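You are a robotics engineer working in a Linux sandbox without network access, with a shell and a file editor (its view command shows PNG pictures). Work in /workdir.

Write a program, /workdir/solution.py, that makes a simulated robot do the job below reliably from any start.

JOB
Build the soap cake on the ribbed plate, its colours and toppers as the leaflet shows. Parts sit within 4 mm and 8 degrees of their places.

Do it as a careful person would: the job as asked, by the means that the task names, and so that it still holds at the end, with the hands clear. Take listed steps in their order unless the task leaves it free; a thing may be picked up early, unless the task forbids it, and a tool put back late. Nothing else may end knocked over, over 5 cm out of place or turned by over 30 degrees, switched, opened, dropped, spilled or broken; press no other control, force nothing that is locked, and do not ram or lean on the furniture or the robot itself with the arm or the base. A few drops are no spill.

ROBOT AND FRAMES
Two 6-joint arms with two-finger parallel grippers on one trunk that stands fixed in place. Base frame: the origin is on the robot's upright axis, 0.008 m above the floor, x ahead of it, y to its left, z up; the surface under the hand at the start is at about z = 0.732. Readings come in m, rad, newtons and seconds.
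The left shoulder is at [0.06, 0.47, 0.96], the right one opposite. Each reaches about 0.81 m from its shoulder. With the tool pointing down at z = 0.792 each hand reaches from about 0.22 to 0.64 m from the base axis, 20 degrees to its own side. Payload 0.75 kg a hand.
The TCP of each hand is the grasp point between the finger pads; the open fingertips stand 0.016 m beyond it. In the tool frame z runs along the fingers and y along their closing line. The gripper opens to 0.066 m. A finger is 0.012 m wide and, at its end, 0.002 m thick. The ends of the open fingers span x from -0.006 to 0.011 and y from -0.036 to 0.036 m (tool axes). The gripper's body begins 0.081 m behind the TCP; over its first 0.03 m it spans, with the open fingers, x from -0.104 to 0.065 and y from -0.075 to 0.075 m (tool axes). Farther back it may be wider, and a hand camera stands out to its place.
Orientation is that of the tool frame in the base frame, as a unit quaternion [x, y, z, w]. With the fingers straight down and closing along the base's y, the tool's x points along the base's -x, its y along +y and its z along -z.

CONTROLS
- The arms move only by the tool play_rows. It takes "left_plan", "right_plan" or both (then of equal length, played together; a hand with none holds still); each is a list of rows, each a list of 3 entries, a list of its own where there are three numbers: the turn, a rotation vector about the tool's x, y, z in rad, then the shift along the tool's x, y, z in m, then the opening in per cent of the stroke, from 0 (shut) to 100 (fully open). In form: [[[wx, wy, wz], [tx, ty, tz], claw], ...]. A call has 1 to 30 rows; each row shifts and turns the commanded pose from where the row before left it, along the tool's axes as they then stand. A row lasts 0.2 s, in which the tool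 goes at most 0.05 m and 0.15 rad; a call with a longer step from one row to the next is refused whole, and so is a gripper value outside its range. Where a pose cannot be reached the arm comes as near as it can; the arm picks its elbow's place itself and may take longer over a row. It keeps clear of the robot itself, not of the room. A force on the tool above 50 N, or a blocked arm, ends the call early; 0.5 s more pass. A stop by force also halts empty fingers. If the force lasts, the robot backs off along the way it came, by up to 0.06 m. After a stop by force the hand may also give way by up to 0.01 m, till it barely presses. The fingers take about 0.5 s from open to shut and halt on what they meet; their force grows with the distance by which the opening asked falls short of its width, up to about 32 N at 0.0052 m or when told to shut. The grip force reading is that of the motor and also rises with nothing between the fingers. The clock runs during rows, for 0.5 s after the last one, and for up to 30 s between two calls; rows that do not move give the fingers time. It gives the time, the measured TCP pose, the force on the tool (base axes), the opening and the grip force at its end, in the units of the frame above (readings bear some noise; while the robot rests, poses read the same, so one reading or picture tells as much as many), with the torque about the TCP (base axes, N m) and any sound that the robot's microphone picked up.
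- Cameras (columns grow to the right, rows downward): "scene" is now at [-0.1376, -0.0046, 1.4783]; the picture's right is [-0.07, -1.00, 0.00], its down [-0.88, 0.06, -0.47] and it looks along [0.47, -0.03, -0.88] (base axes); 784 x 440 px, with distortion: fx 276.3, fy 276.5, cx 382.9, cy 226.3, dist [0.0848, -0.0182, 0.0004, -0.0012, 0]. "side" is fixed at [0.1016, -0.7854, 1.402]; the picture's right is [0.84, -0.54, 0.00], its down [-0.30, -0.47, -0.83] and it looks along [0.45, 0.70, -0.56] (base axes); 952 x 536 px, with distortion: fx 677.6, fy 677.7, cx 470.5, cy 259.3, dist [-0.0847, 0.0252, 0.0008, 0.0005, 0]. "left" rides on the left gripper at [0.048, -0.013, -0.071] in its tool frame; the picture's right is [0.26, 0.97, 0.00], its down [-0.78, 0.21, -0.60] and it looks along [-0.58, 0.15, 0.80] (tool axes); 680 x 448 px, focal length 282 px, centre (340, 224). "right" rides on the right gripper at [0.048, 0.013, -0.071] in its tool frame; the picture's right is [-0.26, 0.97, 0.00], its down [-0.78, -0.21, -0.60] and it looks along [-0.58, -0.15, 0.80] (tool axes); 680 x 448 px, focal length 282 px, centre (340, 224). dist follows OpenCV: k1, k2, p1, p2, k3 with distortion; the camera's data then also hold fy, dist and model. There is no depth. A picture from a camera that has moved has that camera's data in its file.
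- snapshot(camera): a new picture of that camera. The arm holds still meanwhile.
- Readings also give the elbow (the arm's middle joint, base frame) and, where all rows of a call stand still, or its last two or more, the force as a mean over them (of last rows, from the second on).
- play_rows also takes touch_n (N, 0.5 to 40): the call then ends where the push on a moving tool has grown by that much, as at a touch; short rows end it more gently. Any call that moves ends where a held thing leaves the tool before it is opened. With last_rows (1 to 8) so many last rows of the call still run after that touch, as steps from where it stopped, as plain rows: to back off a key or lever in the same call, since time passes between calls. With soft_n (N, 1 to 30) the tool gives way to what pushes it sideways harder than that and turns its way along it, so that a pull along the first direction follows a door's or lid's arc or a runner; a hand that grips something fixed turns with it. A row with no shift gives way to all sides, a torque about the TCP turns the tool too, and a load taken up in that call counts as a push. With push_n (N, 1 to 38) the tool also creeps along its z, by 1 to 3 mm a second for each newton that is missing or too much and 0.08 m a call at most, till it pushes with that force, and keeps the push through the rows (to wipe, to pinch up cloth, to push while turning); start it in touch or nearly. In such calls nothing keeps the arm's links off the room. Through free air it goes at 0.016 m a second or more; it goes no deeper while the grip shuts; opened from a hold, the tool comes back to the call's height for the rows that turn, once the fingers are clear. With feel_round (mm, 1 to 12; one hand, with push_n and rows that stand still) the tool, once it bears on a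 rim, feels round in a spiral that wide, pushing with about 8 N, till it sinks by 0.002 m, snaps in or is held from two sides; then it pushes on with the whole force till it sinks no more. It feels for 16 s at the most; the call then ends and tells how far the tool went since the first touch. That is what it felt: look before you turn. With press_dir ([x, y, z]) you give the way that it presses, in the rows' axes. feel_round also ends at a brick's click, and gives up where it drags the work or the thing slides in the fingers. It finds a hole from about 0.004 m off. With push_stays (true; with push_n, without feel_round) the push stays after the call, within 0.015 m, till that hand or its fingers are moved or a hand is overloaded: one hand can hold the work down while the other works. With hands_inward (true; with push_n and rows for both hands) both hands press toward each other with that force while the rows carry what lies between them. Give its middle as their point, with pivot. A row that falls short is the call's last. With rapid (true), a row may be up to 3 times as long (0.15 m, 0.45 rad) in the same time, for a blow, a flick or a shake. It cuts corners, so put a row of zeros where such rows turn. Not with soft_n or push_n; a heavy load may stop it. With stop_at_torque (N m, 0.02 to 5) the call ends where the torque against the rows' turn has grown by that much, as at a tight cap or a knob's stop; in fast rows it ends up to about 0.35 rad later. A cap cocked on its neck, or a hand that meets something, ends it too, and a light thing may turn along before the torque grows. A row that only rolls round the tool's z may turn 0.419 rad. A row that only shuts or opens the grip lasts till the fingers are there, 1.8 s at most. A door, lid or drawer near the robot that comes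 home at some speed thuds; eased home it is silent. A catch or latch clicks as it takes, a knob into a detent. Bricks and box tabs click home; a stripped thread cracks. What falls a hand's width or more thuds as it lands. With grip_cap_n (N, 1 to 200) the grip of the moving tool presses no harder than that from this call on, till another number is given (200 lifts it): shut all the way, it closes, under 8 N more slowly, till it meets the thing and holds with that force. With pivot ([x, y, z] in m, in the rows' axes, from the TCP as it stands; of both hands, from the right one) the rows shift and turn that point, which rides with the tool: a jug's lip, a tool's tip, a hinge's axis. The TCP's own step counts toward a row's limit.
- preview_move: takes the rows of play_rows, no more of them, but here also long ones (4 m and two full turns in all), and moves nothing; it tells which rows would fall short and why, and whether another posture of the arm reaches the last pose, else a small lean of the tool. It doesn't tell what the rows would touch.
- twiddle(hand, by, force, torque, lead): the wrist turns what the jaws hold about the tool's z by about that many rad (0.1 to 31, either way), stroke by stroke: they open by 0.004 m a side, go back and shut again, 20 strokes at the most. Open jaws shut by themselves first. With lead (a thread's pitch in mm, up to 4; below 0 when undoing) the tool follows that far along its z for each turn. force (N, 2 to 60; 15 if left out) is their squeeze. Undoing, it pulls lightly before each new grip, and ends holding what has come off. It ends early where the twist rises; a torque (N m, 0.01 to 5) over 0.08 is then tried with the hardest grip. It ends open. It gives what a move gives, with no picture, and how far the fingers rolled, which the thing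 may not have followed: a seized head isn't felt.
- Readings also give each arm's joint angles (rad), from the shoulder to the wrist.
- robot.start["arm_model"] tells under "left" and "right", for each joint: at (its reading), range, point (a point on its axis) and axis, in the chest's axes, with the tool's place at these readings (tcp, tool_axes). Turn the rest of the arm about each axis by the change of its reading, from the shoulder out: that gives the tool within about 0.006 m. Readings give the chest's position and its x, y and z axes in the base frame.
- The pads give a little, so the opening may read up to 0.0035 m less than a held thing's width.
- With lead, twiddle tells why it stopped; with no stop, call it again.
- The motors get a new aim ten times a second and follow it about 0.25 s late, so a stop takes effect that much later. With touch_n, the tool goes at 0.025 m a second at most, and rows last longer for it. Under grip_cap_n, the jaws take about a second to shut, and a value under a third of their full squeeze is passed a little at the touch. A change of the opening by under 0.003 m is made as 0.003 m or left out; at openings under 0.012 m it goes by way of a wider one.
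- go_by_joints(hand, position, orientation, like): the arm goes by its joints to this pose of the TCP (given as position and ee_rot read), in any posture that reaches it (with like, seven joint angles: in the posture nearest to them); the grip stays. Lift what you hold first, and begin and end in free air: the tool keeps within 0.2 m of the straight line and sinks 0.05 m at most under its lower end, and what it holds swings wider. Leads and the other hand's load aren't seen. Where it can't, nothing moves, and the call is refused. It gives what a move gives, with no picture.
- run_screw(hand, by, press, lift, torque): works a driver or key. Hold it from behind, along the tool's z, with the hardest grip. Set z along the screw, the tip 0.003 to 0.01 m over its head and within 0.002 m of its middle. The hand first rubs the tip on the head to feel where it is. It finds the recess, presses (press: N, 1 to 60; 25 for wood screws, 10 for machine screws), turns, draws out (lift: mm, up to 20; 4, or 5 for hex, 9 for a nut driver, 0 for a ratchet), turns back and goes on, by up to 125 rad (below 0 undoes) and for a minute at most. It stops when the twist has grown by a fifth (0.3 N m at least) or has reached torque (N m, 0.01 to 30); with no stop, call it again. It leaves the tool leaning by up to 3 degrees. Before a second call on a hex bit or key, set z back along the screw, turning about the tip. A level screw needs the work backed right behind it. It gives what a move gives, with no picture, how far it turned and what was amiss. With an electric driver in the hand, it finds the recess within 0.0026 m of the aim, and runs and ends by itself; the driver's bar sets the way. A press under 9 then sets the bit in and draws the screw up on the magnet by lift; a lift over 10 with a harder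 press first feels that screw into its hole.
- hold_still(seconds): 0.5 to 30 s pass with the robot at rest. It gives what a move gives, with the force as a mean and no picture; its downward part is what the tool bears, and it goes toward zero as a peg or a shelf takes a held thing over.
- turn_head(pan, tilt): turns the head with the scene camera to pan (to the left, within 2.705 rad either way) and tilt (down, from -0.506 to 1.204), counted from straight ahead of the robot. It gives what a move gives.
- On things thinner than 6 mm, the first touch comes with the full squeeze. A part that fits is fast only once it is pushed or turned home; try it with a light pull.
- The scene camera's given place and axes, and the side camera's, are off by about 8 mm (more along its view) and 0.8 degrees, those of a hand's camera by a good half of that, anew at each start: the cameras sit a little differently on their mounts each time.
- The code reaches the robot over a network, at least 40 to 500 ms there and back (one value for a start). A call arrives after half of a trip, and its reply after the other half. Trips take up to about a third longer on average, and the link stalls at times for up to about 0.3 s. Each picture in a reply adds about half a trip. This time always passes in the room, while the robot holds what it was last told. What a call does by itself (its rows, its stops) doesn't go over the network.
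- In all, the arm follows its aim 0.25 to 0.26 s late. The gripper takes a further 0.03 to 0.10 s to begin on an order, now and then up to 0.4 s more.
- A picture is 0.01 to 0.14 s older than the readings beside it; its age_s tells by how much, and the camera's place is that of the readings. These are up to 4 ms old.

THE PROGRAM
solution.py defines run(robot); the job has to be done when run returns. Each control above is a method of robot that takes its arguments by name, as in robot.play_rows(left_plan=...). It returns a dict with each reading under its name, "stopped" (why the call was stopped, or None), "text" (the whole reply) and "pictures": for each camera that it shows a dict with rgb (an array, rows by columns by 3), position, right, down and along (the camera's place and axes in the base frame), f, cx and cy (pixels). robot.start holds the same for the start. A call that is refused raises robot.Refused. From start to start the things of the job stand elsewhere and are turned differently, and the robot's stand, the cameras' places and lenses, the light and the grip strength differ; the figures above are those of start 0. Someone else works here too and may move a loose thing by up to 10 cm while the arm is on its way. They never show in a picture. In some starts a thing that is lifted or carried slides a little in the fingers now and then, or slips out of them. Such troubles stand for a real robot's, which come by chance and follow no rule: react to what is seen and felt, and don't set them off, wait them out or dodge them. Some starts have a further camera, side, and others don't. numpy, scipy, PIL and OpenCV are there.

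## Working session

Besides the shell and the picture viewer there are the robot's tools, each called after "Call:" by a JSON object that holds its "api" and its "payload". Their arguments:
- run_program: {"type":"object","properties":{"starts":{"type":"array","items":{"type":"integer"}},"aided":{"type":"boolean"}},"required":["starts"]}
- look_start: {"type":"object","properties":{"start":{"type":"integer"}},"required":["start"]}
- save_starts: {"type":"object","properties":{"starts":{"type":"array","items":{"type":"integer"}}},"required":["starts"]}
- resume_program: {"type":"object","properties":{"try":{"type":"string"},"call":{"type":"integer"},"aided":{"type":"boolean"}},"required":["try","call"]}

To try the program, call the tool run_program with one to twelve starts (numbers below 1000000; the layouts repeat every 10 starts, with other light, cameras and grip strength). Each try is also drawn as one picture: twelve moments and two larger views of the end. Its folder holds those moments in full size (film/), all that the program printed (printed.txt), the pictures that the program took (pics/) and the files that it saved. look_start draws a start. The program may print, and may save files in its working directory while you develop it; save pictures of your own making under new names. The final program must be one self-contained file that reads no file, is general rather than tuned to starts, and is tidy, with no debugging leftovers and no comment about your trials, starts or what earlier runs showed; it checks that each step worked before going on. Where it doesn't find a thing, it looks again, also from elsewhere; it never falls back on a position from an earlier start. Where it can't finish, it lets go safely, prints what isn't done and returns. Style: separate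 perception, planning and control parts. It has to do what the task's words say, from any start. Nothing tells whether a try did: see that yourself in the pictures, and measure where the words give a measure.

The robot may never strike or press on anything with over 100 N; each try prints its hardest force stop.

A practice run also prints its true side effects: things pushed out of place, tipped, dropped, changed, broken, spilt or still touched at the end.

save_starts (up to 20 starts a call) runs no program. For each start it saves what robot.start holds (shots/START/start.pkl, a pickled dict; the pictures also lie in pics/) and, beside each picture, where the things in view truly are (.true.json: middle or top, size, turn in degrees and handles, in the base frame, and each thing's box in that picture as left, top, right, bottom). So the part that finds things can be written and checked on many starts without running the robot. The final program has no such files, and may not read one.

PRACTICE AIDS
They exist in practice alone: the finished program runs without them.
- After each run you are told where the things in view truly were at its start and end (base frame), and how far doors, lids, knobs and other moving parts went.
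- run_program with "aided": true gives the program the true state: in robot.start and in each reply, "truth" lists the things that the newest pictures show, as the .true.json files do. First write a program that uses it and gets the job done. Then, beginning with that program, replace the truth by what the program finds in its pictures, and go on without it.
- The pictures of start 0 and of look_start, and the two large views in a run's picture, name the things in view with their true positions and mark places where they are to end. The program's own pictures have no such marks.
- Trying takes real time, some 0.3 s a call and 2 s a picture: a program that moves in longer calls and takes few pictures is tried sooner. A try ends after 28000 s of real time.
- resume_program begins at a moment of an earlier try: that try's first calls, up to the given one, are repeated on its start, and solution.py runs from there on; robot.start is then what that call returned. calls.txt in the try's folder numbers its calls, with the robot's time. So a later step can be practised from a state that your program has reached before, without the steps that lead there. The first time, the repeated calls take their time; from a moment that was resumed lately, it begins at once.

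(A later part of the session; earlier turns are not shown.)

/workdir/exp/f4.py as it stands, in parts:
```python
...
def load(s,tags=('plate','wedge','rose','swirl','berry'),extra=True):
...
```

```bash
cd /workdir && cat src/75_handling.py src/80_job.py; cat exp/dev.py
```

```text
# =============================================================================
# Control: taking parts and putting them in place
# =============================================================================

class Handler:
    """Takes and places parts, and checks each move with the hand's camera."""

    def __init__(self, body):
        self.body, self.world = body, body.world
        self.shunned = []       # postures in which something has gone wrong

    @contextmanager
    def trying(self, stand):
        try:
            yield self.body.arms[stand.side]
        except Trouble:
            self.shunned.append((stand.side, stand.q))
            raise

    def transfer(self, part, place):
        seat = release_pose(place, self.world) if place else None
        return Transfer(self.body.models, self.world, part, seat, self.shunned)

    def hover(self, arm, tool, near):
        self.body.travel(arm, arm.model.solve(tool, near))
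        return arm.look()

    def take(self, part, place):
        """Take a part so that it can go on to its place; with no place, just to move it away."""
        world, views = self.world, []
        for attempt in range(4):
            stand = self.transfer(part, place).take()
            if stand is None:
                raise Blocked(f"no hand can take the {part.shape.name} as it would have to")
            with self.trying(stand) as arm:
                arm.opening, expected = opening_for(stand.grasp.width, taking=True), part.pose
                posture = lookout(arm.model, world, stand, part, arm.opening)
                views.append(self.body.look_from(arm.side, posture))
                part = world.find_again(views, part)
                tool = least_move(part.shape, expected, part.pose) @ stand.tool
                change = untwist(shift(-PAD) @ inv(stand.tool) @ tool @ shift(PAD)) / (1 + attempt)
                if (length(change[:3]) < 8 * DEG and length(change[3:]) < 6 * MM
                        and spare_room(tool[None], arm.opening, world.others(part), world.level) > -3 * MM):
                    self.close_in(arm, part, tool, views[-1])
                    return self.lift(arm, part, stand.grasp.width)
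        raise Trouble(f"the {part.shape.name} seems to lie differently at each look")

    def close_in(self, arm, part, tool, view):
        """Bring the open fingers round a part, looking at it again on the way."""
        views, top = [view], part.corners[:, 2].max()
        above = (top + 5 * MM - carry(tool, PAD)[2]) / unit(Z - tool[:3, 2])[2]
        for distance in (above, 0):
            arm.align(backed(tool, distance), PAD, 2 * MM, tries=3)
            views.append(arm.look())
            before = part.pose
            if not fit(views, [part], self.world.things, rest_doubt(part, self.world.level, 3), 6).good:
                raise Trouble(f"the {part.shape.name} is no longer where it was")
            tool = least_move(part.shape, before, part.pose) @ tool
        if length(arm.align(tool, PAD, 1.0 * MM)) > 4.5 * MM:
            raise Trouble(f"the fingers do not get round the {part.shape.name}")

    def lift(self, arm, part, width):
        arm.grip()
        if abs(arm.width + 2 * MM - width) > 6 * MM:
            raise Trouble(f"the fingers did not close on the {part.shape.name} as planned")
        arm.load, arm.in_hand = part, centred(part.shape, inv(arm.tool) @ part.pose)
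        self.world.forget(part)
        self.world.held = [part]
        arm.rise(0.055)
        self.check_load(arm, arm.look())

    def check_load(self, arm, view):
        """Measure how the part sits in the fingers."""
        if not find_in_hand(view, arm.load, arm.tool, self.world.things):
            raise Trouble(f"the {arm.load.shape.name} is not in the fingers as it was")
        arm.in_hand = inv(arm.tool) @ arm.load.pose

    def deliver(self, place):
        """Bring the held part to its place, or to a spot from which it can be taken better."""
        arm = next(arm for arm in self.body.arms.values() if arm.load)
        stand, final = self.transfer(arm.load, place).put(arm.side, arm.in_hand)
        if stand is None:
            stand, final = self.transfer(arm.load, None).put(arm.side, arm.in_hand)
        if stand is None:
            raise Trouble(f"there is no room to set the {arm.load.shape.name} down")
        with self.trying(stand):
            if final:
                self.insert(arm, stand, place)
            else:
                self.set_down(arm, stand)

    def let_go(self, arm):
        self.world.held = []
        arm.release()
        arm.glide(backed(arm.tool, 0.06))
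        return arm.look()

    def set_down(self, arm, stand):
        part, world = arm.load, self.world
        pose = stand.tool @ inv(stand.grasp.pose)

        def over_table(height):
            tool = holding(part.shape, pose, arm.in_hand, stand.tool)
            lowest = carry(tool @ arm.in_hand, part.shape.corners)[:, 2].min()
            return shift((world.level + height - lowest) * Z) @ tool

        view = self.hover(arm, backed(over_table(0), 0.07), stand.q)
        with suppress(Trouble):
            self.check_load(arm, view)
        world.review(view)
        if spare_room(over_table(2 * MM)[None], opening_for(arm.width, taking=False), world.others(part),
                      world.level - 3 * MM, carry(arm.in_hand, part.shape.corners)) < -MM:
            raise Trouble("the spot is not free")
        arm.align(over_table(0.05), PAD, 3 * MM)
        arm.align(over_table(5 * MM), PAD, 1.5 * MM)
        arm.glide(over_table(-2 * MM), free=False)
        view = self.let_go(arm)
        part.pose, part.seen_from = at_rest(part.shape, part.pose, world.level), np.inf
        world.loose.append(part)
        world.review(view)

    def watch_cake(self, arm, view):
        """Measure the held part and the cake from where the hand is."""
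        self.check_load(arm, view)
        if not self.world.track_cake(view):
            raise Trouble("the cake is not where it was")

    def watch_socket(self, arm, view, place):
        self.watch_cake(arm, view)
        if place.name in HEADS and self.world.judge(view, self.world.below(place)) is False:
            self.world.unsure.add(self.world.below(place))
            raise Trouble(f"{self.world.below(place)} does not seem to sit right")

    def insert(self, arm, stand, place):
        part, world = arm.load, self.world
        lip = socket_depth(place, world)

        def over_seat(height):
            """The tool's pose, and the point of its frame that has to be right."""
            outward = np.interp(height, [0, lip], [1.5 * MM, 0.4 * MM])     # leaves room for the core
            pose = world.seat(place) @ shift([outward * (place.name == "wedge"), 0, height])
            return holding(part.shape, pose, arm.in_hand, stand.tool), arm.in_hand[:3, 3]

        top = max(thing.corners[:, 2].max() for thing in world.cake)
        clear = max(top - world.seat(place)[2, 3], lip) + 12 * MM
        world.level_cake()
        self.watch_socket(arm, self.hover(arm, backed(over_seat(clear)[0], 0.02), stand.q), place)
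        arm.align(*over_seat(clear), 1.5 * MM)
        arm.align(*over_seat(lip + 5 * MM), 1.5 * MM)
        for attempt in range(5):
            self.watch_socket(arm, arm.look(), place)
            arm.align(*over_seat(lip + 3 * MM), 0.8 * MM)
            self.work_in(arm, over_seat, lip, (1.2 + 0.4 * attempt) * MM)
            arm.glide(*over_seat(3 * MM if place.name in HEADS else -MM), free=False)
            self.watch_cake(arm, arm.look())
            if (part.pose - world.seat(place))[2, 3] < 0.6 * lip:
                return self.leave_in(arm, place)
            arm.glide(*over_seat(lip + 6 * MM))
        raise Trouble(f"{place} does not go in")

    def work_in(self, arm, over_seat, lip, radius):
        """Lower the part past the socket's lip in small circles, so that it finds its way in."""
        upper, point = over_seat(lip + 1.5 * MM)
        ends = [arm.model.solve(tool, arm.q, point) for tool in (upper, over_seat(lip - 3 * MM)[0])]
        share = np.linspace(0, 1, 21)
        circles = np.tile(ring(7), (3, 1)) * radius * np.minimum(1, 4 * (1 - share))[:, None]
        nimble = np.array([1, 0, 0.3, 1, 1, 0])
        rates = np.linalg.pinv(arm.model.jacobian(arm.q, point)[3:] * nimble, 0.05) * nimble[:, None]
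        arm.follow(np.linspace(*ends, len(share)) + circles @ rates.T, free=False)

    def leave_in(self, arm, place):
        """Let the part go; its place stays unsure till a picture has shown it well filled."""
        world = self.world
        world.built[place] = replace(arm.load, pose=world.seat(place))
        world.unsure.add(place)
        view = self.let_go(arm)
        if world.track_cake(view):
            world.judge(view, place)

    def make_way(self, part, place):
        """Put aside what blocks a part; failing that, push the part, or draw the plate nearer."""
        world, models = self.world, self.body.models
        blockers = parts_in_the_way(models, world, part, place)
        for thing in blockers:
            with suppress(Blocked):
                return self.take(thing, None)
        if blockers or np.isfinite(self.transfer(part, place).finish).any():
            thing = [*blockers, part][0]
            thing.seen_from = np.inf
            self.shove([thing], list(strokes_on_part(world, thing)))
        else:
            self.shove(world.cake, list(strokes_on_plate(models, world, place)))
        raise Trouble(f"the {part.shape.name} could not be brought to its place as things lay")

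    def shove(self, moved, strokes):
        plan = strokes and best_shove(self.body.models, self.world, moved, strokes)
        if plan:
            side, q, start, end = plan
            arm = self.body.arms[side]
            arm.opening = 0
            self.body.travel(arm, arm.model.solve(backed(start, 0.07), q))
            arm.align(backed(start, 0.015), PAD, 1.5 * MM)
            arm.align(start, PAD, 1.0 * MM, tries=3)
            arm.glide(end, free=False)

    def get_clear(self):
        """After trouble: open empty hands, and take them up from the work."""
        for arm in self.body.arms.values():
            if arm.load:
                arm.play([arm.command])
            if arm.load and arm.width < 4 * MM:
                arm.load, self.world.held = None, []
            if not arm.load and arm.opening == 0 and arm.width > 1.5 * MM:
                arm.release()
            height = carry(arm.tool, PAD)[2] - self.world.level
            if height < 0.13:
                arm.rise(0.14 - height)


# =============================================================================
# The job
# =============================================================================

TRIES_PER_PLACE = 16


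class Job:
    """Goes through the leaflet's steps, always starting from what the cameras have shown."""

    def __init__(self, robot):
        self.world = World()
        self.body = Body(robot, self.world)
        self.scout, self.handler = Scout(self.body), Handler(self.body)
        self.steps = []
        self.errands = []       # where to try to bring the held part, before it is put aside

    def open_places(self):
        """The unfilled places of the first step that is not finished."""
        for step in self.steps:
            places = [place for place in step if place not in self.world.built]
            if places:
                return places
        return []

    def fetch(self, places):
        """Take a part for one of the places, or do what brings that nearer."""
        world, kind = self.world, places[0].kind
        if not world.parts(kind):
            self.scout.search(kind)
        part, place = pair_up(self.body.models, world, world.parts(kind), places)[0]
        try:
            self.errands = [place, place]
            self.handler.take(part, place)
        except Blocked:
            self.errands = []
            part = min(world.parts(kind), key=lambda other: length(other.centre - part.centre))
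            if part.seen_from > 0.3:
                self.scout.examine(part)
            else:
                self.handler.make_way(part, place)

    def advance(self):
        world, places = self.world, self.open_places()
        if world.held:
            place = self.errands.pop() if self.errands else None
            self.handler.deliver(place if place in places and not world.unsure else None)
        elif world.unsure:
            self.scout.inspect()
        else:
            self.fetch(places)

    def recover(self):
        """After trouble, take stock anew; a part that has slipped out may be in its place."""
        self.handler.get_clear()
        self.scout.survey()
        places = self.open_places()
        if places and not self.world.held:
            on_table = [part for part in self.world.parts(places[0].kind) if not self.world.on_cake(part)]
            if len(on_table) < len(places):
                self.world.unsure.update(places)

    def build(self):
        """Fill all places; it is done when a last inspection has found every part in its own."""
        world, tries, troubled, inspected = self.world, Counter(), False, False
        while self.open_places() or world.unsure or not inspected:
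            if not (self.open_places() or inspected):
                world.unsure = set(world.built)
            inspected = not self.open_places()
            tries[len(world.built)] += not world.held or troubled
            if tries[len(world.built)] > TRIES_PER_PLACE:
                raise Trouble("there is no headway after many tries")
            try:
                if troubled:
                    self.recover()
                self.advance()
                troubled = False
            except (Trouble, self.body.robot.Refused) as trouble:
                print(f"Looking again: {trouble}.")
                troubled = True

    def wind_up(self):
        """Leave with empty hands, clear of the work."""
        for _ in range(4):
            with suppress(Trouble, self.body.robot.Refused):
                self.handler.get_clear()
                if self.world.held:
                    self.handler.deliver(None)
                return self.body.park()

    def run(self):
        try:
            for arm in self.body.arms.values():
                arm.get_in_step()
            self.scout.get_bearings()
            self.steps = self.scout.read_leaflet()
            self.build()
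            print("The cake is built.")
        except (Trouble, self.body.robot.Refused) as trouble:
            undone = [str(place) for step in self.steps for place in step
                      if place not in self.world.built or place in self.world.unsure]
            print(f"Stopping: {trouble}. Not done: {', '.join(undone) or 'the whole cake'}.")
        self.wind_up()


def run(robot):
    Job(robot).run()


# ---- development only: logging ----
import pickle as _pk, time as _tm, traceback as _tb, sys as _sys
np.set_printoptions(linewidth=200,suppress=True,precision=3)
class _D: fits=[]; log=[]; job=None; n=0; truth=None; marks=[]
class _Rec:
    def __init__(s,r): s._r=r; s.start=r.start; s.Refused=r.Refused; _D.log=[('start',{},{k:v for k,v in r.start.items() if k!='pictures'})]; _D.n=0; _D.marks=[]
    def __getattr__(s,name):
        def call(**kw):
            w=_D.job.world
            if _D.log[-1][0]=='snapshot' and getattr(_D,'view',None) is not None:
                v=_D.view; _D.marks.append(dict(n=_D.n,where=_D.where,pose=v.pose,light=getattr(v,'light',None),scale=w.scale,level=w.level,things=[(t.shape.name,t.colour,t.pose,'held' if t in w.held else 'cake' if t in w.cake else 'loose') for t in w.things if t is not w.leaflet],tool=v.fingers[0].pose if v.fingers else None))
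            _D.n+=1
            try: r=getattr(s._r,name)(**kw)
            except s.Refused as e: _D.log.append((name,kw,str(e))); _p('REFUSED',name,e); raise
            c=dict(r); c['pictures']={k:{a:b for a,b in p.items() if a!='rgb'} for k,p in r.get('pictures',{}).items()}
            if name=='snapshot':
                _D.where='/'.join(f.name for f in _tb.extract_stack()[:-1] if f.name not in('call','look','run','build','advance','<module>','w') and f.filename.split('/')[-1][:2] in('so','60','70','75','80','<s'))
                if type(s._r).__name__=='Mock': cv2.imwrite('%03d_%s.png'%(_D.n,kw['camera']),r['pictures'][kw['camera']]['rgb'][:,:,::-1])
            if r.get('stopped'): _p('STOP',r['stopped'])
            _D.log.append((name,kw,c)); return r
        return call
def _p(*a): print('[%d]'%_D.n,*a,flush=True)
def _six(P): return (untwist(P)*np.r_[[1/DEG]*3,[1e3]*3]).round(1)
def _wrap(cls,name,before=None,after=None):
    f=getattr(cls,name) if cls else globals()[name]
    def w(*a,**k):
        b=before(*a,**k) if before else None; r=f(*a,**k)
        if after: after(r,b,*a,**k)
        return r
    setattr(cls,name,w) if cls else globals().__setitem__(name,w)
def _sd(s): return 'None' if s is None else '%s fam%s skew%d lean%d cost%.1f q%s'%(s.side,s.grasp.family[0],s.grasp.family[2],s.grasp.lean,s.cost,s.q.round(2))
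_wrap(Job,'run',before=lambda s:setattr(_D,'job',s))
_wrap(View,'__init__',before=lambda s,*a,**k:setattr(_D,'view',s))
_wrap(None,'calibrate',after=lambda r,b,*a:_p('calib',r[0][:3,3],'yaw %.1f'%(heading(r[0][:,0])/DEG),'scale %.3f'%(r[1]*_D.job.world.scale),len(r[2]),'misfit',np.percentile(r[2],[50,75,100]).round(1)))
_wrap(LeafletReader,'steps',after=lambda r,b,s:_p('steps',r and ' '.join(p[0].colour+''.join(str(x.slot)[0] for x in p) for p in r)))
_wrap(Handler,'take',before=lambda s,part,place,*a:_p('TAKE',place,part.kind,part.centre,'tilt %d'%(tilt_of(part.pose)/DEG)))
_wrap(Transfer,'take',after=lambda r,b,s:_p('  plan',_sd(r)))
_wrap(Transfer,'put',after=lambda r,b,*a:_p('  put',r[1],_sd(r[0])))
_wrap(Arm,'align',before=lambda *a,**k:_D.n,after=lambda r,b,*a,**k:_p('    align',(r*1e3).round(1),_D.n-b))
_wrap(Arm,'grip',after=lambda r,b,s:_p('  grip %.1f'%(s.width*1e3)))
_wrap(None,'fit',after=lambda *a,**k:_fit(*a,**k))
_wrap(None,'find_in_hand',before=lambda v,p,*a:p.pose,after=lambda r,b,v,p,t,*a:_p('    inhand',bool(r),_six(shift(-PAD)@inv(t)@p.pose@inv(b)@t@shift(PAD)),'sup %.2f'%_D.fit.support,_D.fit.count))
def _rel():
    w=_D.job.world; g=getattr(_D,'place',None)
    return _six(inv(w.seat(g))@least_move(w.held[0].shape,w.seat(g),w.held[0].pose)@w.seat(g)) if w.held and g else ''
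_wrap(Handler,'insert',before=lambda s,a,st,p:setattr(_D,'place',p))
_wrap(Handler,'watch_cake',before=lambda s,*a:s.world.plate.pose,after=lambda r,b,s,*a:_p('    cake',_six(inv(b)@s.world.plate.pose),'sup %.2f'%_D.fit.support,_D.fit.count,'part',_rel()))
def _fit(r,b,v,T,*a,**k): _D.fit=r; _D.fits.append((r,T[0],T[0].pose)); del _D.fits[:-200]
def _judged(r,seat,w,v,p):
    f,t,P=_D.fits[0]
    if r is not None: _p('  JUDGE',p.name,p.slot,r,_six(inv(seat)@least_move(t.shape,seat,P)@seat),'sup %.2f'%f.support,f.shown)
_wrap(World,'judge',before=lambda w,v,p:(_D.fits.clear(),w.seat(p))[1],after=_judged)
_wrap(None,'best_fit',before=lambda *a,**k:_D.fits.clear(),after=lambda r,b,*a,**k:setattr(_D,'fit',max((f[0] for f in _D.fits),key=lambda f:f.closeness)))
_wrap(Scout,'survey',after=lambda r,b,s:_p('survey',s.world.plate.pose[:3,3],dict(Counter(t.shape.name for t in s.world.loose))))
_wrap(Scout,'get_bearings',after=lambda r,b,s:_p('stock',dict(Counter(t.shape.name for t in s.world.loose))))
_run=run
def run(robot):
    t0=_tm.process_time(); _D.view=None
    try: _run(_Rec(robot))
    except Exception: _tb.print_exc(file=_sys.stdout)
    finally: _pk.dump((_D.log,_D.marks),open('log.pkl','wb')); _p('cpu %.0f'%(_tm.process_time()-t0))
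_wrap(None,'best_shove',after=lambda r,b,m,w,T,s:_p('SHOVE',T[0].kind,T[0].centre,r and (r[0],r[1].round(2),(r[3]-r[2])[:3,3])))
```

```bash
cd /workdir && cat exp/look.py exp/spot.py exp/pr.sh exp/ev.sh; ls runs | tail -20; ls runs/012_start17 | head
```

```text
exec(open('/workdir/exp/f8.py').read().split("\nif __name__")[0])
class Run:
    def __init__(s,name):
        s.dir=name if '/' in name else glob.glob(f'/workdir/runs/{int(name.split(":")[0]):03d}_start{name.split(":")[1]}')[0]; s.log,m=pickle.load(open(s.dir+'/log.pkl','rb')); s.marks={x['n']:x for x in m}; s.K={}
    def picture(s,n):
        cam=s.log[n][1]['camera']; F=sorted((f for f in glob.glob(f'{s.dir}/pics/*.png') if '/000_' not in f),key=lambda f:int(f.split('/')[-1].split('_')[0]))
        f=F[sum(l[0]=='snapshot' for l in s.log[:n])] if F else f'{s.dir}/{n:03d}_{cam}.png'; assert cam in f,(f,cam)
        return dict(s.log[n][2]['pictures'][cam],rgb=cv2.imread(f)[:,:,::-1].copy())
    def state(s,n):
        m=s.marks[n]; cam=s.log[n][1]['camera']; w=World(); w.rescale(m['scale']); w.level=m['level']
        wd=next(l[2][cam+'_grip_width'] for l in s.log[n::-1] if cam+'_grip_width' in l[2]) if cam!='scene' else 0
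        v=View(s.picture(n),m['pose'],m['light'],Thing(fingers_shape(wd),'white',m['tool']) if m['tool'] is not None else None)
        for i,(name,c,p,k) in enumerate(m['things']):
            t=Thing(w.shapes[name],c,p)
            if name=='plate': w.plate=t
            elif k=='cake':
                l=carry(inv(w.plate.pose),t.centre); w.built[Place(c,name,None if length(l[:2])<.02 else round(heading(l)/np.pi*4)%8)]=t
            else: getattr(w,k).append(t)
        return v,w
if __name__=='__main__':
    R=Run(sys.argv[1]); ims=[]; mode='e'
    for a in sys.argv[2:]:
        if a.isalpha(): mode=a; continue
        lo,hi=(map(int,a.split('-')) if '-' in a else (int(a),int(a)))
        for n in R.marks:
            if lo<=n<=hi:
                v,w=R.state(n); T=w.held or [min(w.things,key=lambda t:length(t.centre-(v.fingers[0].pose[:3,3] if v.fingers else w.plate.centre)))]
                im=draw(v,T+[t for t in w.cake if t not in T],w.things,k=1) if mode=='e' else draw(v,T+[t for t in w.cake if t not in T],w.things,k=2,crop=200,flip=bool(v.fingers)) if mode=='c' else show(v,w,1,bool(v.fingers))
                cv2.putText(im,f"{n} {R.marks[n]['where'][-30:]}",(3,14),0,.5,(0,0,255),1); ims.append(im)
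    mont(ims,'view/a.png',min(len(ims),5 if mode=='c' else 2 if len(ims)<5 else 3),.7 if mode=='c' else 1 if len(ims)<5 else .8)
import sys; a=sys.argv; sys.argv=a[:1]
exec(open('/workdir/exp/look.py').read().split("\nif __name")[0])
# usage: RUN x,y lo-hi count [RUN x,y lo-hi count ...]: nearest pictures of a spot
ims=[]
for name,xy,span,cnt in zip(*[iter(a[1:])]*4):
    R=Run(name); lo,hi=map(int,span.split('-')); C=[]
    for n,m in R.marks.items():
        if lo<=n<=hi and m['tool'] is not None:
            p=np.r_[[float(x) for x in xy.split(',')],m['level']+.015]; c=Camera(m['pose'],fingers=Thing(OPEN_FINGERS,'white',m['tool']))
            if c.shows(p[None],margin=.003)[0] and (p-c.eye)@c.pose[:3,2]>0: C.append((length(p-c.eye),n,c.project(p)))
    for d,n,px in sorted(sorted(C,key=lambda c:c[0])[:int(cnt)],key=lambda c:c[1]):
        k=int(max(60,.09*282/d)); im=cv2.resize(cv2.getRectSubPix(R.picture(n)['rgb'][:,:,::-1].copy(),(k,k),tuple(map(float,px))),(220,220),interpolation=cv2.INTER_CUBIC)[::-1,::-1].copy()
        cv2.putText(im,'%s %d %.2f'%(name,n,d),(3,14),0,.5,(0,0,255),1); ims.append(im)
mont(ims,'view/a.png',min(6,len(ims)),1)
#!/bin/sh
# usage: exp/pr.sh RUN START [from] [to]
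f=$(ls -d /workdir/runs/$(printf %03d $1)_start$2)/printed.txt
awk -v a=${3:-0} -v b=${4:-99999} '{ if (match($0,/^\[[0-9]+\]/)) n=substr($0,2,RLENGTH-2)+0; if (n>=a && n<=b) print }' $f
#!/bin/sh
/workdir/exp/pr.sh "$@" | grep -E -v "align|inhand True|cake \[|JUDGE.*True|TAKE|plan [lr]|put True|grip |steps|STOP" | cut -c1-${W:-130}
007_start0
007_start3
007_start7
008_start0
009_start1
009_start2
009_start4
009_start5
009_start6
009_start8
009_start9
010_start3
011_start2
011_start4
012_start10
012_start12
012_start14
012_start16
012_start17
012_start19
calls.txt
film
film.png
log.pkl
pics
printed.txt
solution.py
```

```bash
cd /workdir && cat exp/mock.py
```

```text
exec(open('/workdir/exp/h4.py').read().split("\nif __name__")[0])
import colorsys
def hsv(h,s,v): return np.array(colorsys.hsv_to_rgb(h/360,s,v))*255
RGB=dict(white=hsv(0,0,.88),pink=hsv(338,.31,.9),red=hsv(349,.66,.7),purple=hsv(258,.36,.75),yellow=hsv(50,.54,.88),green=hsv(90,.37,.75),brown=hsv(17,.38,.52),wood=hsv(34,.43,.8),table=hsv(200,.3,.66),rib=hsv(215,.22,.68))
TEX=cv2.imread('/workdir/exp/tex.png')[:,:,::-1]
def layout(s):
    f=f'/workdir/exp/lay{s}.pkl'
    if not os.path.exists(f):
        w,v,T,ok=survey(s); k0=T[0]['size'][0]/.196; z=T[0]['foot_top_z'][0]
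        E=np.array([t['centre'] for t in T[1:]]); A=np.array([min((o.centre for o in w.loose if o.shape.name in t['name']),key=lambda c:length(c-t['centre'])) for t in T[1:]]); k=length(A-E)<.06
        H=np.linalg.lstsq(np.c_[A[k,:2],np.ones(k.sum())],E[k,:2],rcond=None)[0]; L=[]
        for t in T:
            n=t['name'].split(); L.append((n[-1],dict(plate='white',swirl='white',berry='red',rose='pink',core='brown').get(n[-1],n[0]),np.array(t['centre'][:2]),(wrap(t['yaw'],45) if n[-1]=='plate' else t['yaw'])*DEG,t['tilt']))
        for o in w.loose+[w.leaflet]:
            p=np.r_[(o.pose[:2,3] if o is w.leaflet else o.centre[:2]),1]@H
            if all(length(p-l[2])>.03 for l in L) and sum(l[0]==o.shape.name for l in L)<dict(wedge=8,swirl=4,berry=4).get(o.shape.name,1): L.append((o.shape.name,o.colour,p,heading(o.pose[:,0]),112*(s==6 and o.shape.name=='rose')))
        if sum(l[0]=='berry' for l in L)<4: L.append(('berry','red',np.array([.3,-.5]),0,0))
        pickle.dump((k0,z,np.ptp(w.leaflet.shape.corners[:,1]),L),open(f,'wb'))
    return pickle.load(open(f,'rb'))
def faces(solid):
    if not hasattr(solid,'F'):
        solid.F=[]
        for n,o in zip(solid.normals,solid.offsets): solid.F.append((n,np.flatnonzero(abs(solid.corners@n+o)<5e-5)))
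    return solid.F
class Mock:
    class Refused(Exception): pass
    def __init__(s,start,drop=0,move=0):
        r=s.rng=np.random.default_rng(start); s.drop=drop; s.mv=move; k,s.z,W,L=layout(start%10); s.k=k*r.uniform(.98,1.02); s.z+=r.uniform(-.005,.005); K=kit_shapes(s.k); K['leaflet']=leaflet_shape(W); s.things=[]
        for n,c,p,yaw,tilt in L:
            t=Thing(K[n],c,shift([*p,s.z])@turn(2,yaw)@turn(1,tilt*DEG)); t.pose=at_rest(t.shape,t.pose,s.z); t.seated=False; s.things.append(t)
        s.things[0].pose[0,3]+=float(os.environ.get('PX',0))
        s.plate=s.things[0]; s.M={m:ArmModel(m,st) for m in('left','right')}; s.calls=0; s.snaps=0; s.head=(0,1.); s.herr=twist(r.normal(0,1,6)*np.r_[[.012]*3,[.007]*3]); s.f=r.uniform(275,390); s.worst=0
        for n,m in s.M.items():
            m.errors=r.normal(0,.8,27)*ERROR_SPREAD; m.q=np.delete(st[n+'_joint angles'],2)*m.signs; m.c=m.q.copy(); m.cmd=m.nominal(m.c); m.w=STROKE; m.held=None; m.band=np.array([1.5,15,r.uniform(2,10),1,1,1])*1e-3; m.bias=r.normal(0,.003,6)-[0,.007,0,0,0,0]; m.ideal=ArmModel(n,st)
        s.start=dict(st,**s.reply())
    def reply(s,stopped=None):
        d=dict(stopped=stopped,text='',clock=s.calls); s.calls+=1
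        for n,m in s.M.items():
            P=m.nominal(m.q); d.update({n+'_position':(P[:3,3]+s.rng.normal(0,2e-4,3)).tolist(),n+'_ee_rot':Rotation.from_matrix(P[:3,:3]).as_quat().round(3).tolist(),n+'_joint angles':np.insert((m.q*m.signs/.00175).round()*.00175,2,0).tolist(),n+'_grip_width':m.w,n+'_force':[0,0,0],n+'_grasp_force':0})
        return d
    def step(s,m,noise):
        c=m.ideal.postures(m.cmd); assert np.isfinite(c).all() and np.abs(c-m.c).max()<.5,(c,m.c); m.c=c
        mid=c-m.bias+np.array([0,2,2,0,0,0])*1e-3*m.gravity(c)+noise; m.q=np.clip(m.q,mid-m.band,mid+m.band); T=m.tool(m.q)
        if m.held: m.held.pose=T@m.ih
        if T[2,3]<s.z+.2:
            p,o,_=hand_points(); g=gaps(carry(T,p+o*m.w),[t for t in s.things if t is not m.held],s.z).min()
            if m.w==0 and g<0 and hasattr(m,'last'):
                d=unit((T-m.last)[:3,3]*[1,1,0])*MM; P=carry(T,p)
                for t in s.things[1:]:
                    for i in range(30*(t.shape.name not in RACKS+['leaflet'] and not t.seated)):
                        if t.distance(P).min()<0: t.pose=shift(d)@t.pose; g=0
            if m.w==0 and hasattr(m,'last'):
                tip=carry(T,PAD); e=(tip-s.plate.centre)*[1,1,0]
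                if tip[2]<s.z+.015 and .077*s.k<length(e)<.09*s.k:
                    for t in [t for t in s.things if t.seated]+[s.plate]: t.pose=shift(e-unit(e)*.077*s.k)@t.pose
            m.last=T
            if g<-.003: print('   !! hand hits %.1f'%(g*1e3),s.calls)
    def go_by_joints(s,hand,position,orientation,like):
        m=s.M[hand]; m.cmd=shift(position); m.cmd[:3,:3]=Rotation.from_quat(orientation).as_matrix(); s.step(m,0); return s.reply()
    def land(s,t):
        n=t.shape.name; S=[]; f=s.plate.pose@shift(PLATE['floor']*s.k*MM*Z)
        if n=='wedge': S=[f@turn(2,i*np.pi/4)@shift(WEDGE['hole_at']*s.k*MM*X) for i in range(8)]
        elif n=='core': S=[f]
        else: S=[c.pose@shift((c.shape.height-11*s.k*MM)*Z) for c in s.things if c.seated and c.shape.name not in HEADS]
        for p in S:
            d=(t.pose-p)[:3,3]
            if length(d[:2])<.0055 and abs(d[2])<.009 and tilt_of(t.pose)<.2: t.pose=p; t.seated=True; return
        if t.corners[:,2].min()>s.z+.008 or s.plate.distance(t.corners).min()<0:
            c=t.centre
            for i in range(999):
                R=t.shape.rests(16); R=R[s.rng.integers(min(len(R),4))]; t.pose=shift([*(c[:2]+s.rng.normal(0,.02+.002*i,2)),s.z])@R[s.rng.integers(len(R))]
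                if t.centre[0]>.24 and min(o.distance(np.r_[t.centre[:2],s.z+.004]) for o in s.things if o is not t)>t.shape.radius: break
            print('   ** fell',t.kind,t.centre,tilt_of(t.pose)/DEG)
        else: t.pose=at_rest(t.shape,t.pose,s.z)
    def play_rows(s,left_plan=None,right_plan=None,**kw):
        m=s.M['left' if left_plan else 'right']; rows=left_plan or right_plan; assert len(rows)<=30; noise=m.noise=s.rng.normal(0,.6,6)*Lag.NOISE if np.abs([r[1] for r in rows]).max()>1e-7 or not hasattr(m,'noise') else m.noise
        if len(rows)>20 and s.rng.random()<s.mv and m.tool(m.q)[2,3]>s.z+.15:
            t=s.things[s.rng.integers(len(s.things))] if s.rng.random()<.6 else s.plate; G=[t]+[o for o in s.things if o.seated and t is s.plate]
            for i in range(50*(not t.seated and t is not m.held and t.shape.name not in RACKS+['leaflet'])):
                d=ring(36)[s.rng.integers(36)]*s.rng.uniform(.03,.1)
                if t.centre[0]+d[0]>.24 and min(o.distance(np.r_[(t.centre+d)[:2],s.z+.004]) for o in s.things if o not in G)>t.shape.radius:
                    for o in G: o.pose=shift(d)@o.pose
                    print('   ** moved',t.kind,d,t.centre); break
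        for w,t,claw in rows:
            assert length(np.array(w))<=.15 and length(np.array(t))<=.05 and 0<=claw<=100,(w,t,claw)
            m.cmd=m.cmd@twist(np.r_[w,t]); s.step(m,noise); want=claw/100*STROKE; T=m.tool(m.q)
            if m.held and want>m.w: t,m.held=m.held,None; s.land(t)
            if m.held and s.rng.random()<s.drop and T[2,3]>s.z+.08: t,m.held,m.w=m.held,None,0; s.land(t); return s.reply('it left the tool')
            if not m.held:
                if want<m.w:
                    for t in s.things[1:]:
                        ys=np.linspace(-m.w/2,m.w/2,133); d=np.min([t.distance(carry(T,PAD+dx*X+np.outer(ys,Y))) for dx in(-.005,0,.005)],0) if length(t.centre-T[:3,3])<.08 else [1]
                        if min(d)<0:
                            y=ys[d<0]; m.held=t; t.seated=False; m.ih=shift(-y.mean()*Y)@inv(T)@t.pose; want=np.ptp(y)-.002; break
                m.w=want
        return s.reply()
    def turn_head(s,pan,tilt): s.head=pan,tilt; return s.reply()
    def snapshot(s,camera):
        s.snaps+=1
        if camera=='scene':
            P=shift([-.14,0,1.48])@turn(2,s.head[0])@turn(1,s.head[1]+np.pi/2)@turn(2,-np.pi/2); cam=Camera(P@s.herr,s.f*2,(784,440),(1568,880)); extra=[]
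        else:
            m=s.M[camera]; P=m.nominal(m.q)@m.mount; cam=Camera(m.camera(m.q),564,(680,448),(1360,896)); extra=[Thing(Shape('f',[x],[]),'',m.tool(m.q)) for x in finger_solids(m.w+.002*bool(m.held))]
        im=np.full((*cam.size[::-1],3),185,np.uint8)
        def poly(p,c):
            z=(p-cam.eye)@cam.pose[:3,2]-.012
            if z.max()<=0: return
            if z.min()<0: p=np.vstack([p[z>0]]+[a+(b-a)*za/(za-zb) for a,za in zip(p[z>0],z[z>0]) for b,zb in zip(p[z<0],z[z<0])])
            cv2.fillConvexPoly(im,(cv2.convexHull(cam.project(p).astype(np.float32))*16).astype(np.int32),tuple(float(x) for x in c),cv2.LINE_8,4)
        poly(np.array([[x,y,s.z] for x in(.15,.9) for y in(-.74,.74)]),RGB['table'])
        lf=next(t for t in s.things if t.shape.name=='leaflet'); W=np.ptp(lf.shape.corners[:,1]); o,a,b=carry(inv(cam.pose)@lf.pose,on_sheet([[-.5,SHEET_HEIGHT],[-.5+1/600,SHEET_HEIGHT],[-.5,SHEET_HEIGHT-1/600]],W))
        Hm=np.array([[cam.f,0,cam.centre[0]],[0,cam.f,cam.centre[1]],[0,0,1]])@np.c_[a-o,b-o,o]; poly(lf.corners[:4],(1,2,3)); np.copyto(im,cv2.warpPerspective(TEX,Hm,tuple(cam.size),borderMode=cv2.BORDER_REPLICATE),where=(im[...,:1]==1))
        k=s.k*MM; pp=s.plate.pose; poly(s.plate.corners,RGB['white']*.85); poly(carry(pp,ring(64)*98*k+8*k*Z),RGB['white']); R=ring(48)
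        for a,b in zip(R,np.roll(R,1,0)): poly(carry(pp,np.array([d*r+h*Z for d in(a,b) for r in(81.9,86.3) for h in(8.9,15)])*k),RGB['rib'])
        for a in ring(8,.5): poly(carry(pp,np.array([a*r+np.cross(Z,a)*e+h*Z for r in(32.3,82) for e in(-1.2,1.2) for h in(8.9,14.4)])*k),RGB['rib'])
        for t in sorted([t for t in s.things[1:] if t is not lf]+extra,key=lambda t:-length((t.centre if t.colour else t.corners[0])-cam.eye)+(0 if t.colour else .01)):
            if not t.colour: poly(t.corners,(25,25,25)); continue
            if not cam.frames(cam.project(t.corners)).any() and t.shape.name not in RACKS: continue
            e=carry(inv(t.pose),cam.eye); c=RGB[t.colour]; n=t.shape.name
            if n in HEADS:
                for so in t.shape.solids[:1 if t.seated else 2]: poly(carry(t.pose,so.corners),c)
                continue
            so=t.shape.solids[0]
            for nn,ix in faces(so):
                p=so.corners[ix]
                if (e-p[0])@nn>0:
                    sh=.85+.15*(t.pose[:3,:3]@nn)@[.2,.2,1]; poly(carry(t.pose,p),c*sh)
                    if n=='wedge' and abs(nn[2])<.5: p=p.copy(); p[:,2]=np.where(p[:,2]>.01,22.7,16.5)*k; poly(carry(t.pose,p),RGB['white']*sh)
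            if e[2]>t.shape.height and n in('wedge','core'): poly(carry(t.pose,ring(24)*4.4*k+t.shape.height*Z),c*.5)
        im=cv2.resize(im,None,fx=.5,fy=.5,interpolation=cv2.INTER_AREA); s.calls+=1
        return dict(pictures={camera:dict(rgb=im,position=P[:3,3],right=P[:3,0],down=P[:3,1],along=P[:3,2],f=cam.f/2,cx=cam.size[0]/4,cy=cam.size[1]/4)})
if __name__=='__main__':
    exec(open('/workdir/exp/dev.py').read()); a=sys.argv[1:]+['0','0']; 
    for n in map(int,a[0].split(',')):
        os.chdir('/workdir'); r=Mock(n,float(a[1]),float(a[2])); os.system(f'rm -rf /tmp/mock{n}; mkdir /tmp/mock{n}'); os.chdir(f'/tmp/mock{n}'); t0=time.time(); run(r)
        print('== start',n,'seated',sum(t.seated for t in r.things),'calls',r.calls,'snaps',r.snaps,round(time.time()-t0),flush=True)
```

```bash
cd /workdir && python3 exp/spot.py 12:17 0.654,-0.385 150-560 12 && python3 - <<'E'
import json,glob
for s in (6,16,26,70006,7,17,27,800007):
    seen={}
    for f in glob.glob(f'shots/{s}/pics/*.true.json'):
        for t in json.load(open(f))['things']:
            if t.get('tilt',0)>5: seen[t['name']+str(t['centre'])]=t
    for t in seen.values(): print(s,t['name'],t['centre'],t['size'],t['yaw'],t['tilt'])
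E
```

```text
7 soap berry [0.473, -0.372, 0.743] [0.026, 0.026, 0.036] -94.0 64
17 soap berry [0.472, -0.372, 0.743] [0.026, 0.026, 0.036] -94.0 64
27 soap berry [0.471, -0.372, 0.743] [0.026, 0.026, 0.036] -94.0 64
800007 soap berry [0.413, -0.392, 0.743] [0.026, 0.026, 0.036] -94.0 64
```

View /workdir/view/a.png

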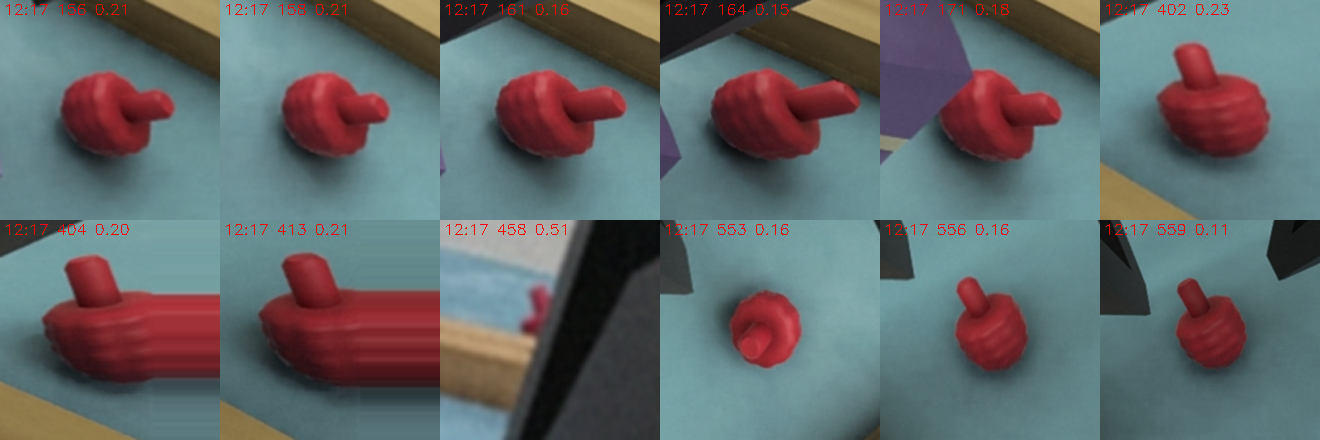

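```bash
cd /workdir && cp -r src bak/src_d && cat exp/f8.py | head -40; cat exp/lib.py; exp/ev.sh 12 12 | grep -v survey | head -70
```

```text
exec(open('/workdir/exp/lib.py').read())
def show(v,w,k=2,flip=False):
    im=cv2.resize(v.rgb.clip(0,255).astype(np.uint8)[:,:,::-1],None,fx=k,fy=k,interpolation=cv2.INTER_CUBIC)
    for t in w.things:
        if (t.centre-v.eye)@v.pose[:3,2]<.03: continue
        for o in v.outlines(t): cv2.polylines(im,[(((o+.5)*k-.5)*16).clip(-1e6,1e6).astype(np.int32)],True,(0,0,255) if tilt_of(t.pose)>.2 else (0,90,0),1,cv2.LINE_AA,4)
    return im[::-1,::-1].copy() if flip else im
if __name__=='__main__':
  from collections import Counter
  ims=[]
  for s in(0,3,7):
    sc=[l for l in pickle.load(open(f'runs/007_start{s}/log.pkl','rb')) if l['tag']=='scene'][0]; T=sc['truth']; t0=time.time()
    v=View(sc['scene'],camera_pose(sc['scene'])); v.balance(measure_light([v],WORK_MIDDLE,.22)); w=World()
    print(w.find_cake(v)); w.rescale(stand_on(w.plate,v.eye,w.level)); w.leaflet=find_leaflet(v,w.level); w.review(v)
    print(s,w.scale,w.plate.pose[:3,3],heading(w.plate.pose[:,0])/DEG,T[0],Counter(t.shape.name for t in w.loose),time.time()-t0, tilt_of(w.leaflet.pose)/DEG)
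    for t in T[1:]:
        o=min(w.loose,key=lambda o:length(o.centre-t['centre']))
        if 'wedge' in t['name']: print(((o.centre-t['centre'])*1e3).round(),round(wrap(heading(o.pose[:,0])/DEG-t['yaw'],360)),end='; ')
    ims.append(show(v,w)[120:720,260:1320])
  mont(ims,'view/a.png',2,.9)
import os; os.environ['OMP_NUM_THREADS']='1'; os.environ['OPENBLAS_NUM_THREADS']='1'
import glob,sys,pickle,time
for _f in sorted(glob.glob('/workdir/src/*.py')): exec(compile(open(_f).read(),_f,'exec'))
sys.path.insert(0,'/workdir/exp'); from mont import mont
np.set_printoptions(linewidth=200,suppress=True,precision=3)
cv2.setNumThreads(1)
def draw(view,things,others=(),k=2,crop=None,flip=True):
    im=cv2.resize(view.rgb.clip(0,255).astype(np.uint8)[:,:,::-1],None,fx=k,fy=k,interpolation=cv2.INTER_CUBIC)
    for t in things:
        pts,pull,miss,noise,sg=match_edges(view,t,others,1.5)
        for p,m,n in zip(view.project(pts),miss,noise):
            cv2.circle(im,tuple(int(x) for x in ((p+.5)*k-.5)*16),10+2*k,(0,160,0) if abs(m)<.5+2*n else (0,0,255),-1,cv2.LINE_AA,4)
    if crop is not None:
        c=view.project(things[0].centre); im=cv2.getRectSubPix(im,(int(crop*k),int(crop*k)),tuple(float(x) for x in np.clip(c,0,view.size-1)*k))
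    return im[::-1,::-1].copy() if flip else im
[68] calib [ 0.511 -0.014  0.746] yaw 3.6 scale 0.992 19 misfit [1.3 1.8 3.7]
[68] calib [ 0.51  -0.014  0.746] yaw 3.6 scale 0.994 26 misfit [1.2 1.7 9.1]
[68] stock {'rack of 5': 1, 'rack of 4': 1, 'wedge': 8, 'rose': 1, 'core': 1, 'berry': 4, 'swirl': 4}
Looking again: the left arm was stopped: stopped in row 5 (left hand): the held thing left the tool; the commanded pose is now the
Looking again: the right arm was stopped: stopped in row 6 (right hand): the held thing left the tool; the commanded pose is now t
[513]     inhand False [ 0. -0.  0.  0.  0. -0.] sup 0.47 25
Looking again: the swirl is not in the fingers as it was.
[520]   put False right famfull skew0 lean50 cost9.4 q[ 0.56  0.73  1.48 -0.06  1.12  0.1 ]
Looking again: the swirl is no longer where it was.
[559]   put False right famfull skew0 lean90 cost8.9 q[ 0.92  0.7   1.64 -0.83  0.81  1.79]
[583]   put False right famfull skew0 lean80 cost8.7 q[ 0.85  0.61  1.77 -0.57  0.6   1.18]
[608]   put False right famfull skew0 lean90 cost8.9 q[ 0.91  0.6   1.87 -1.01  0.53  1.65]
[633]   put False right famfull skew0 lean80 cost8.7 q[ 0.85  0.61  1.77 -0.57  0.6   1.18]
[660]   put False right famfull skew0 lean90 cost8.9 q[ 0.91  0.6   1.87 -1.01  0.53  1.65]
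[686]   put False right famfull skew0 lean90 cost8.9 q[ 0.91  0.6   1.87 -1.01  0.53  1.65]
Looking again: the swirl is no longer where it was.
[732]   put False right famfull skew0 lean90 cost8.9 q[ 0.91  0.6   1.87 -1.01  0.53  1.65]
[760]   put False right famfull skew0 lean90 cost8.9 q[ 0.91  0.6   1.87 -1.01  0.53  1.65]
[786]   put False right famfull skew0 lean90 cost8.9 q[ 0.91  0.6   1.87 -1.01  0.53  1.65]
[813]   put False right famfull skew0 lean90 cost8.9 q[ 0.91  0.6   1.87 -1.01  0.53  1.65]
[840]   put False right famfull skew0 lean90 cost8.9 q[ 0.91  0.6   1.87 -1.01  0.53  1.65]
Looking again: the fingers did not close on the rose as planned.
[1082]   JUDGE rose None False [ 0.5 -0.7  0.   0.6 -0.   0.1] sup 0.30 40
[1107]   plan None
[1109]   plan None
[1109]   plan None
[1109] SHOVE ('pink', 'rose') [0.703 0.016 0.767] None
Looking again: the rose could not be brought to its place as things lay.
[1114]   plan None
[1117]   plan None
[1117]   plan None
[1117] SHOVE ('pink', 'rose') [0.702 0.016 0.767] None
Looking again: the rose could not be brought to its place as things lay.
[1121]   plan None
[1124]   plan None
[1124]   plan None
[1124] SHOVE ('pink', 'rose') [0.7   0.021 0.767] None
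Looking again: the rose could not be brought to its place as things lay.
[1128]   plan None
[1131]   plan None
[1131]   plan None
[1131] SHOVE ('pink', 'rose') [0.701 0.017 0.767] None
Looking again: the rose could not be brought to its place as things lay.
[1136]   plan None
[1139]   plan None
[1139]   plan None
[1139] SHOVE ('pink', 'rose') [0.699 0.019 0.767] None
Looking again: the rose could not be brought to its place as things lay.
[1143]   plan None
[1146]   plan None
[1146]   plan None
[1146] SHOVE ('pink', 'rose') [0.699 0.019 0.767] None
Looking again: the rose could not be brought to its place as things lay.
[1150]   plan None
[1153]   plan None
[1153]   plan None
[1153] SHOVE ('pink', 'rose') [0.7   0.021 0.767] None
Looking again: the rose could not be brought to its place as things lay.
Stopping: there is no headway after many tries. Not done: the pink rose in the middle.
[1155] cpu 289
```

```bash
cd /workdir && python3 exp/look.py 12:12 c 519-612
```

```text
(no output)
```

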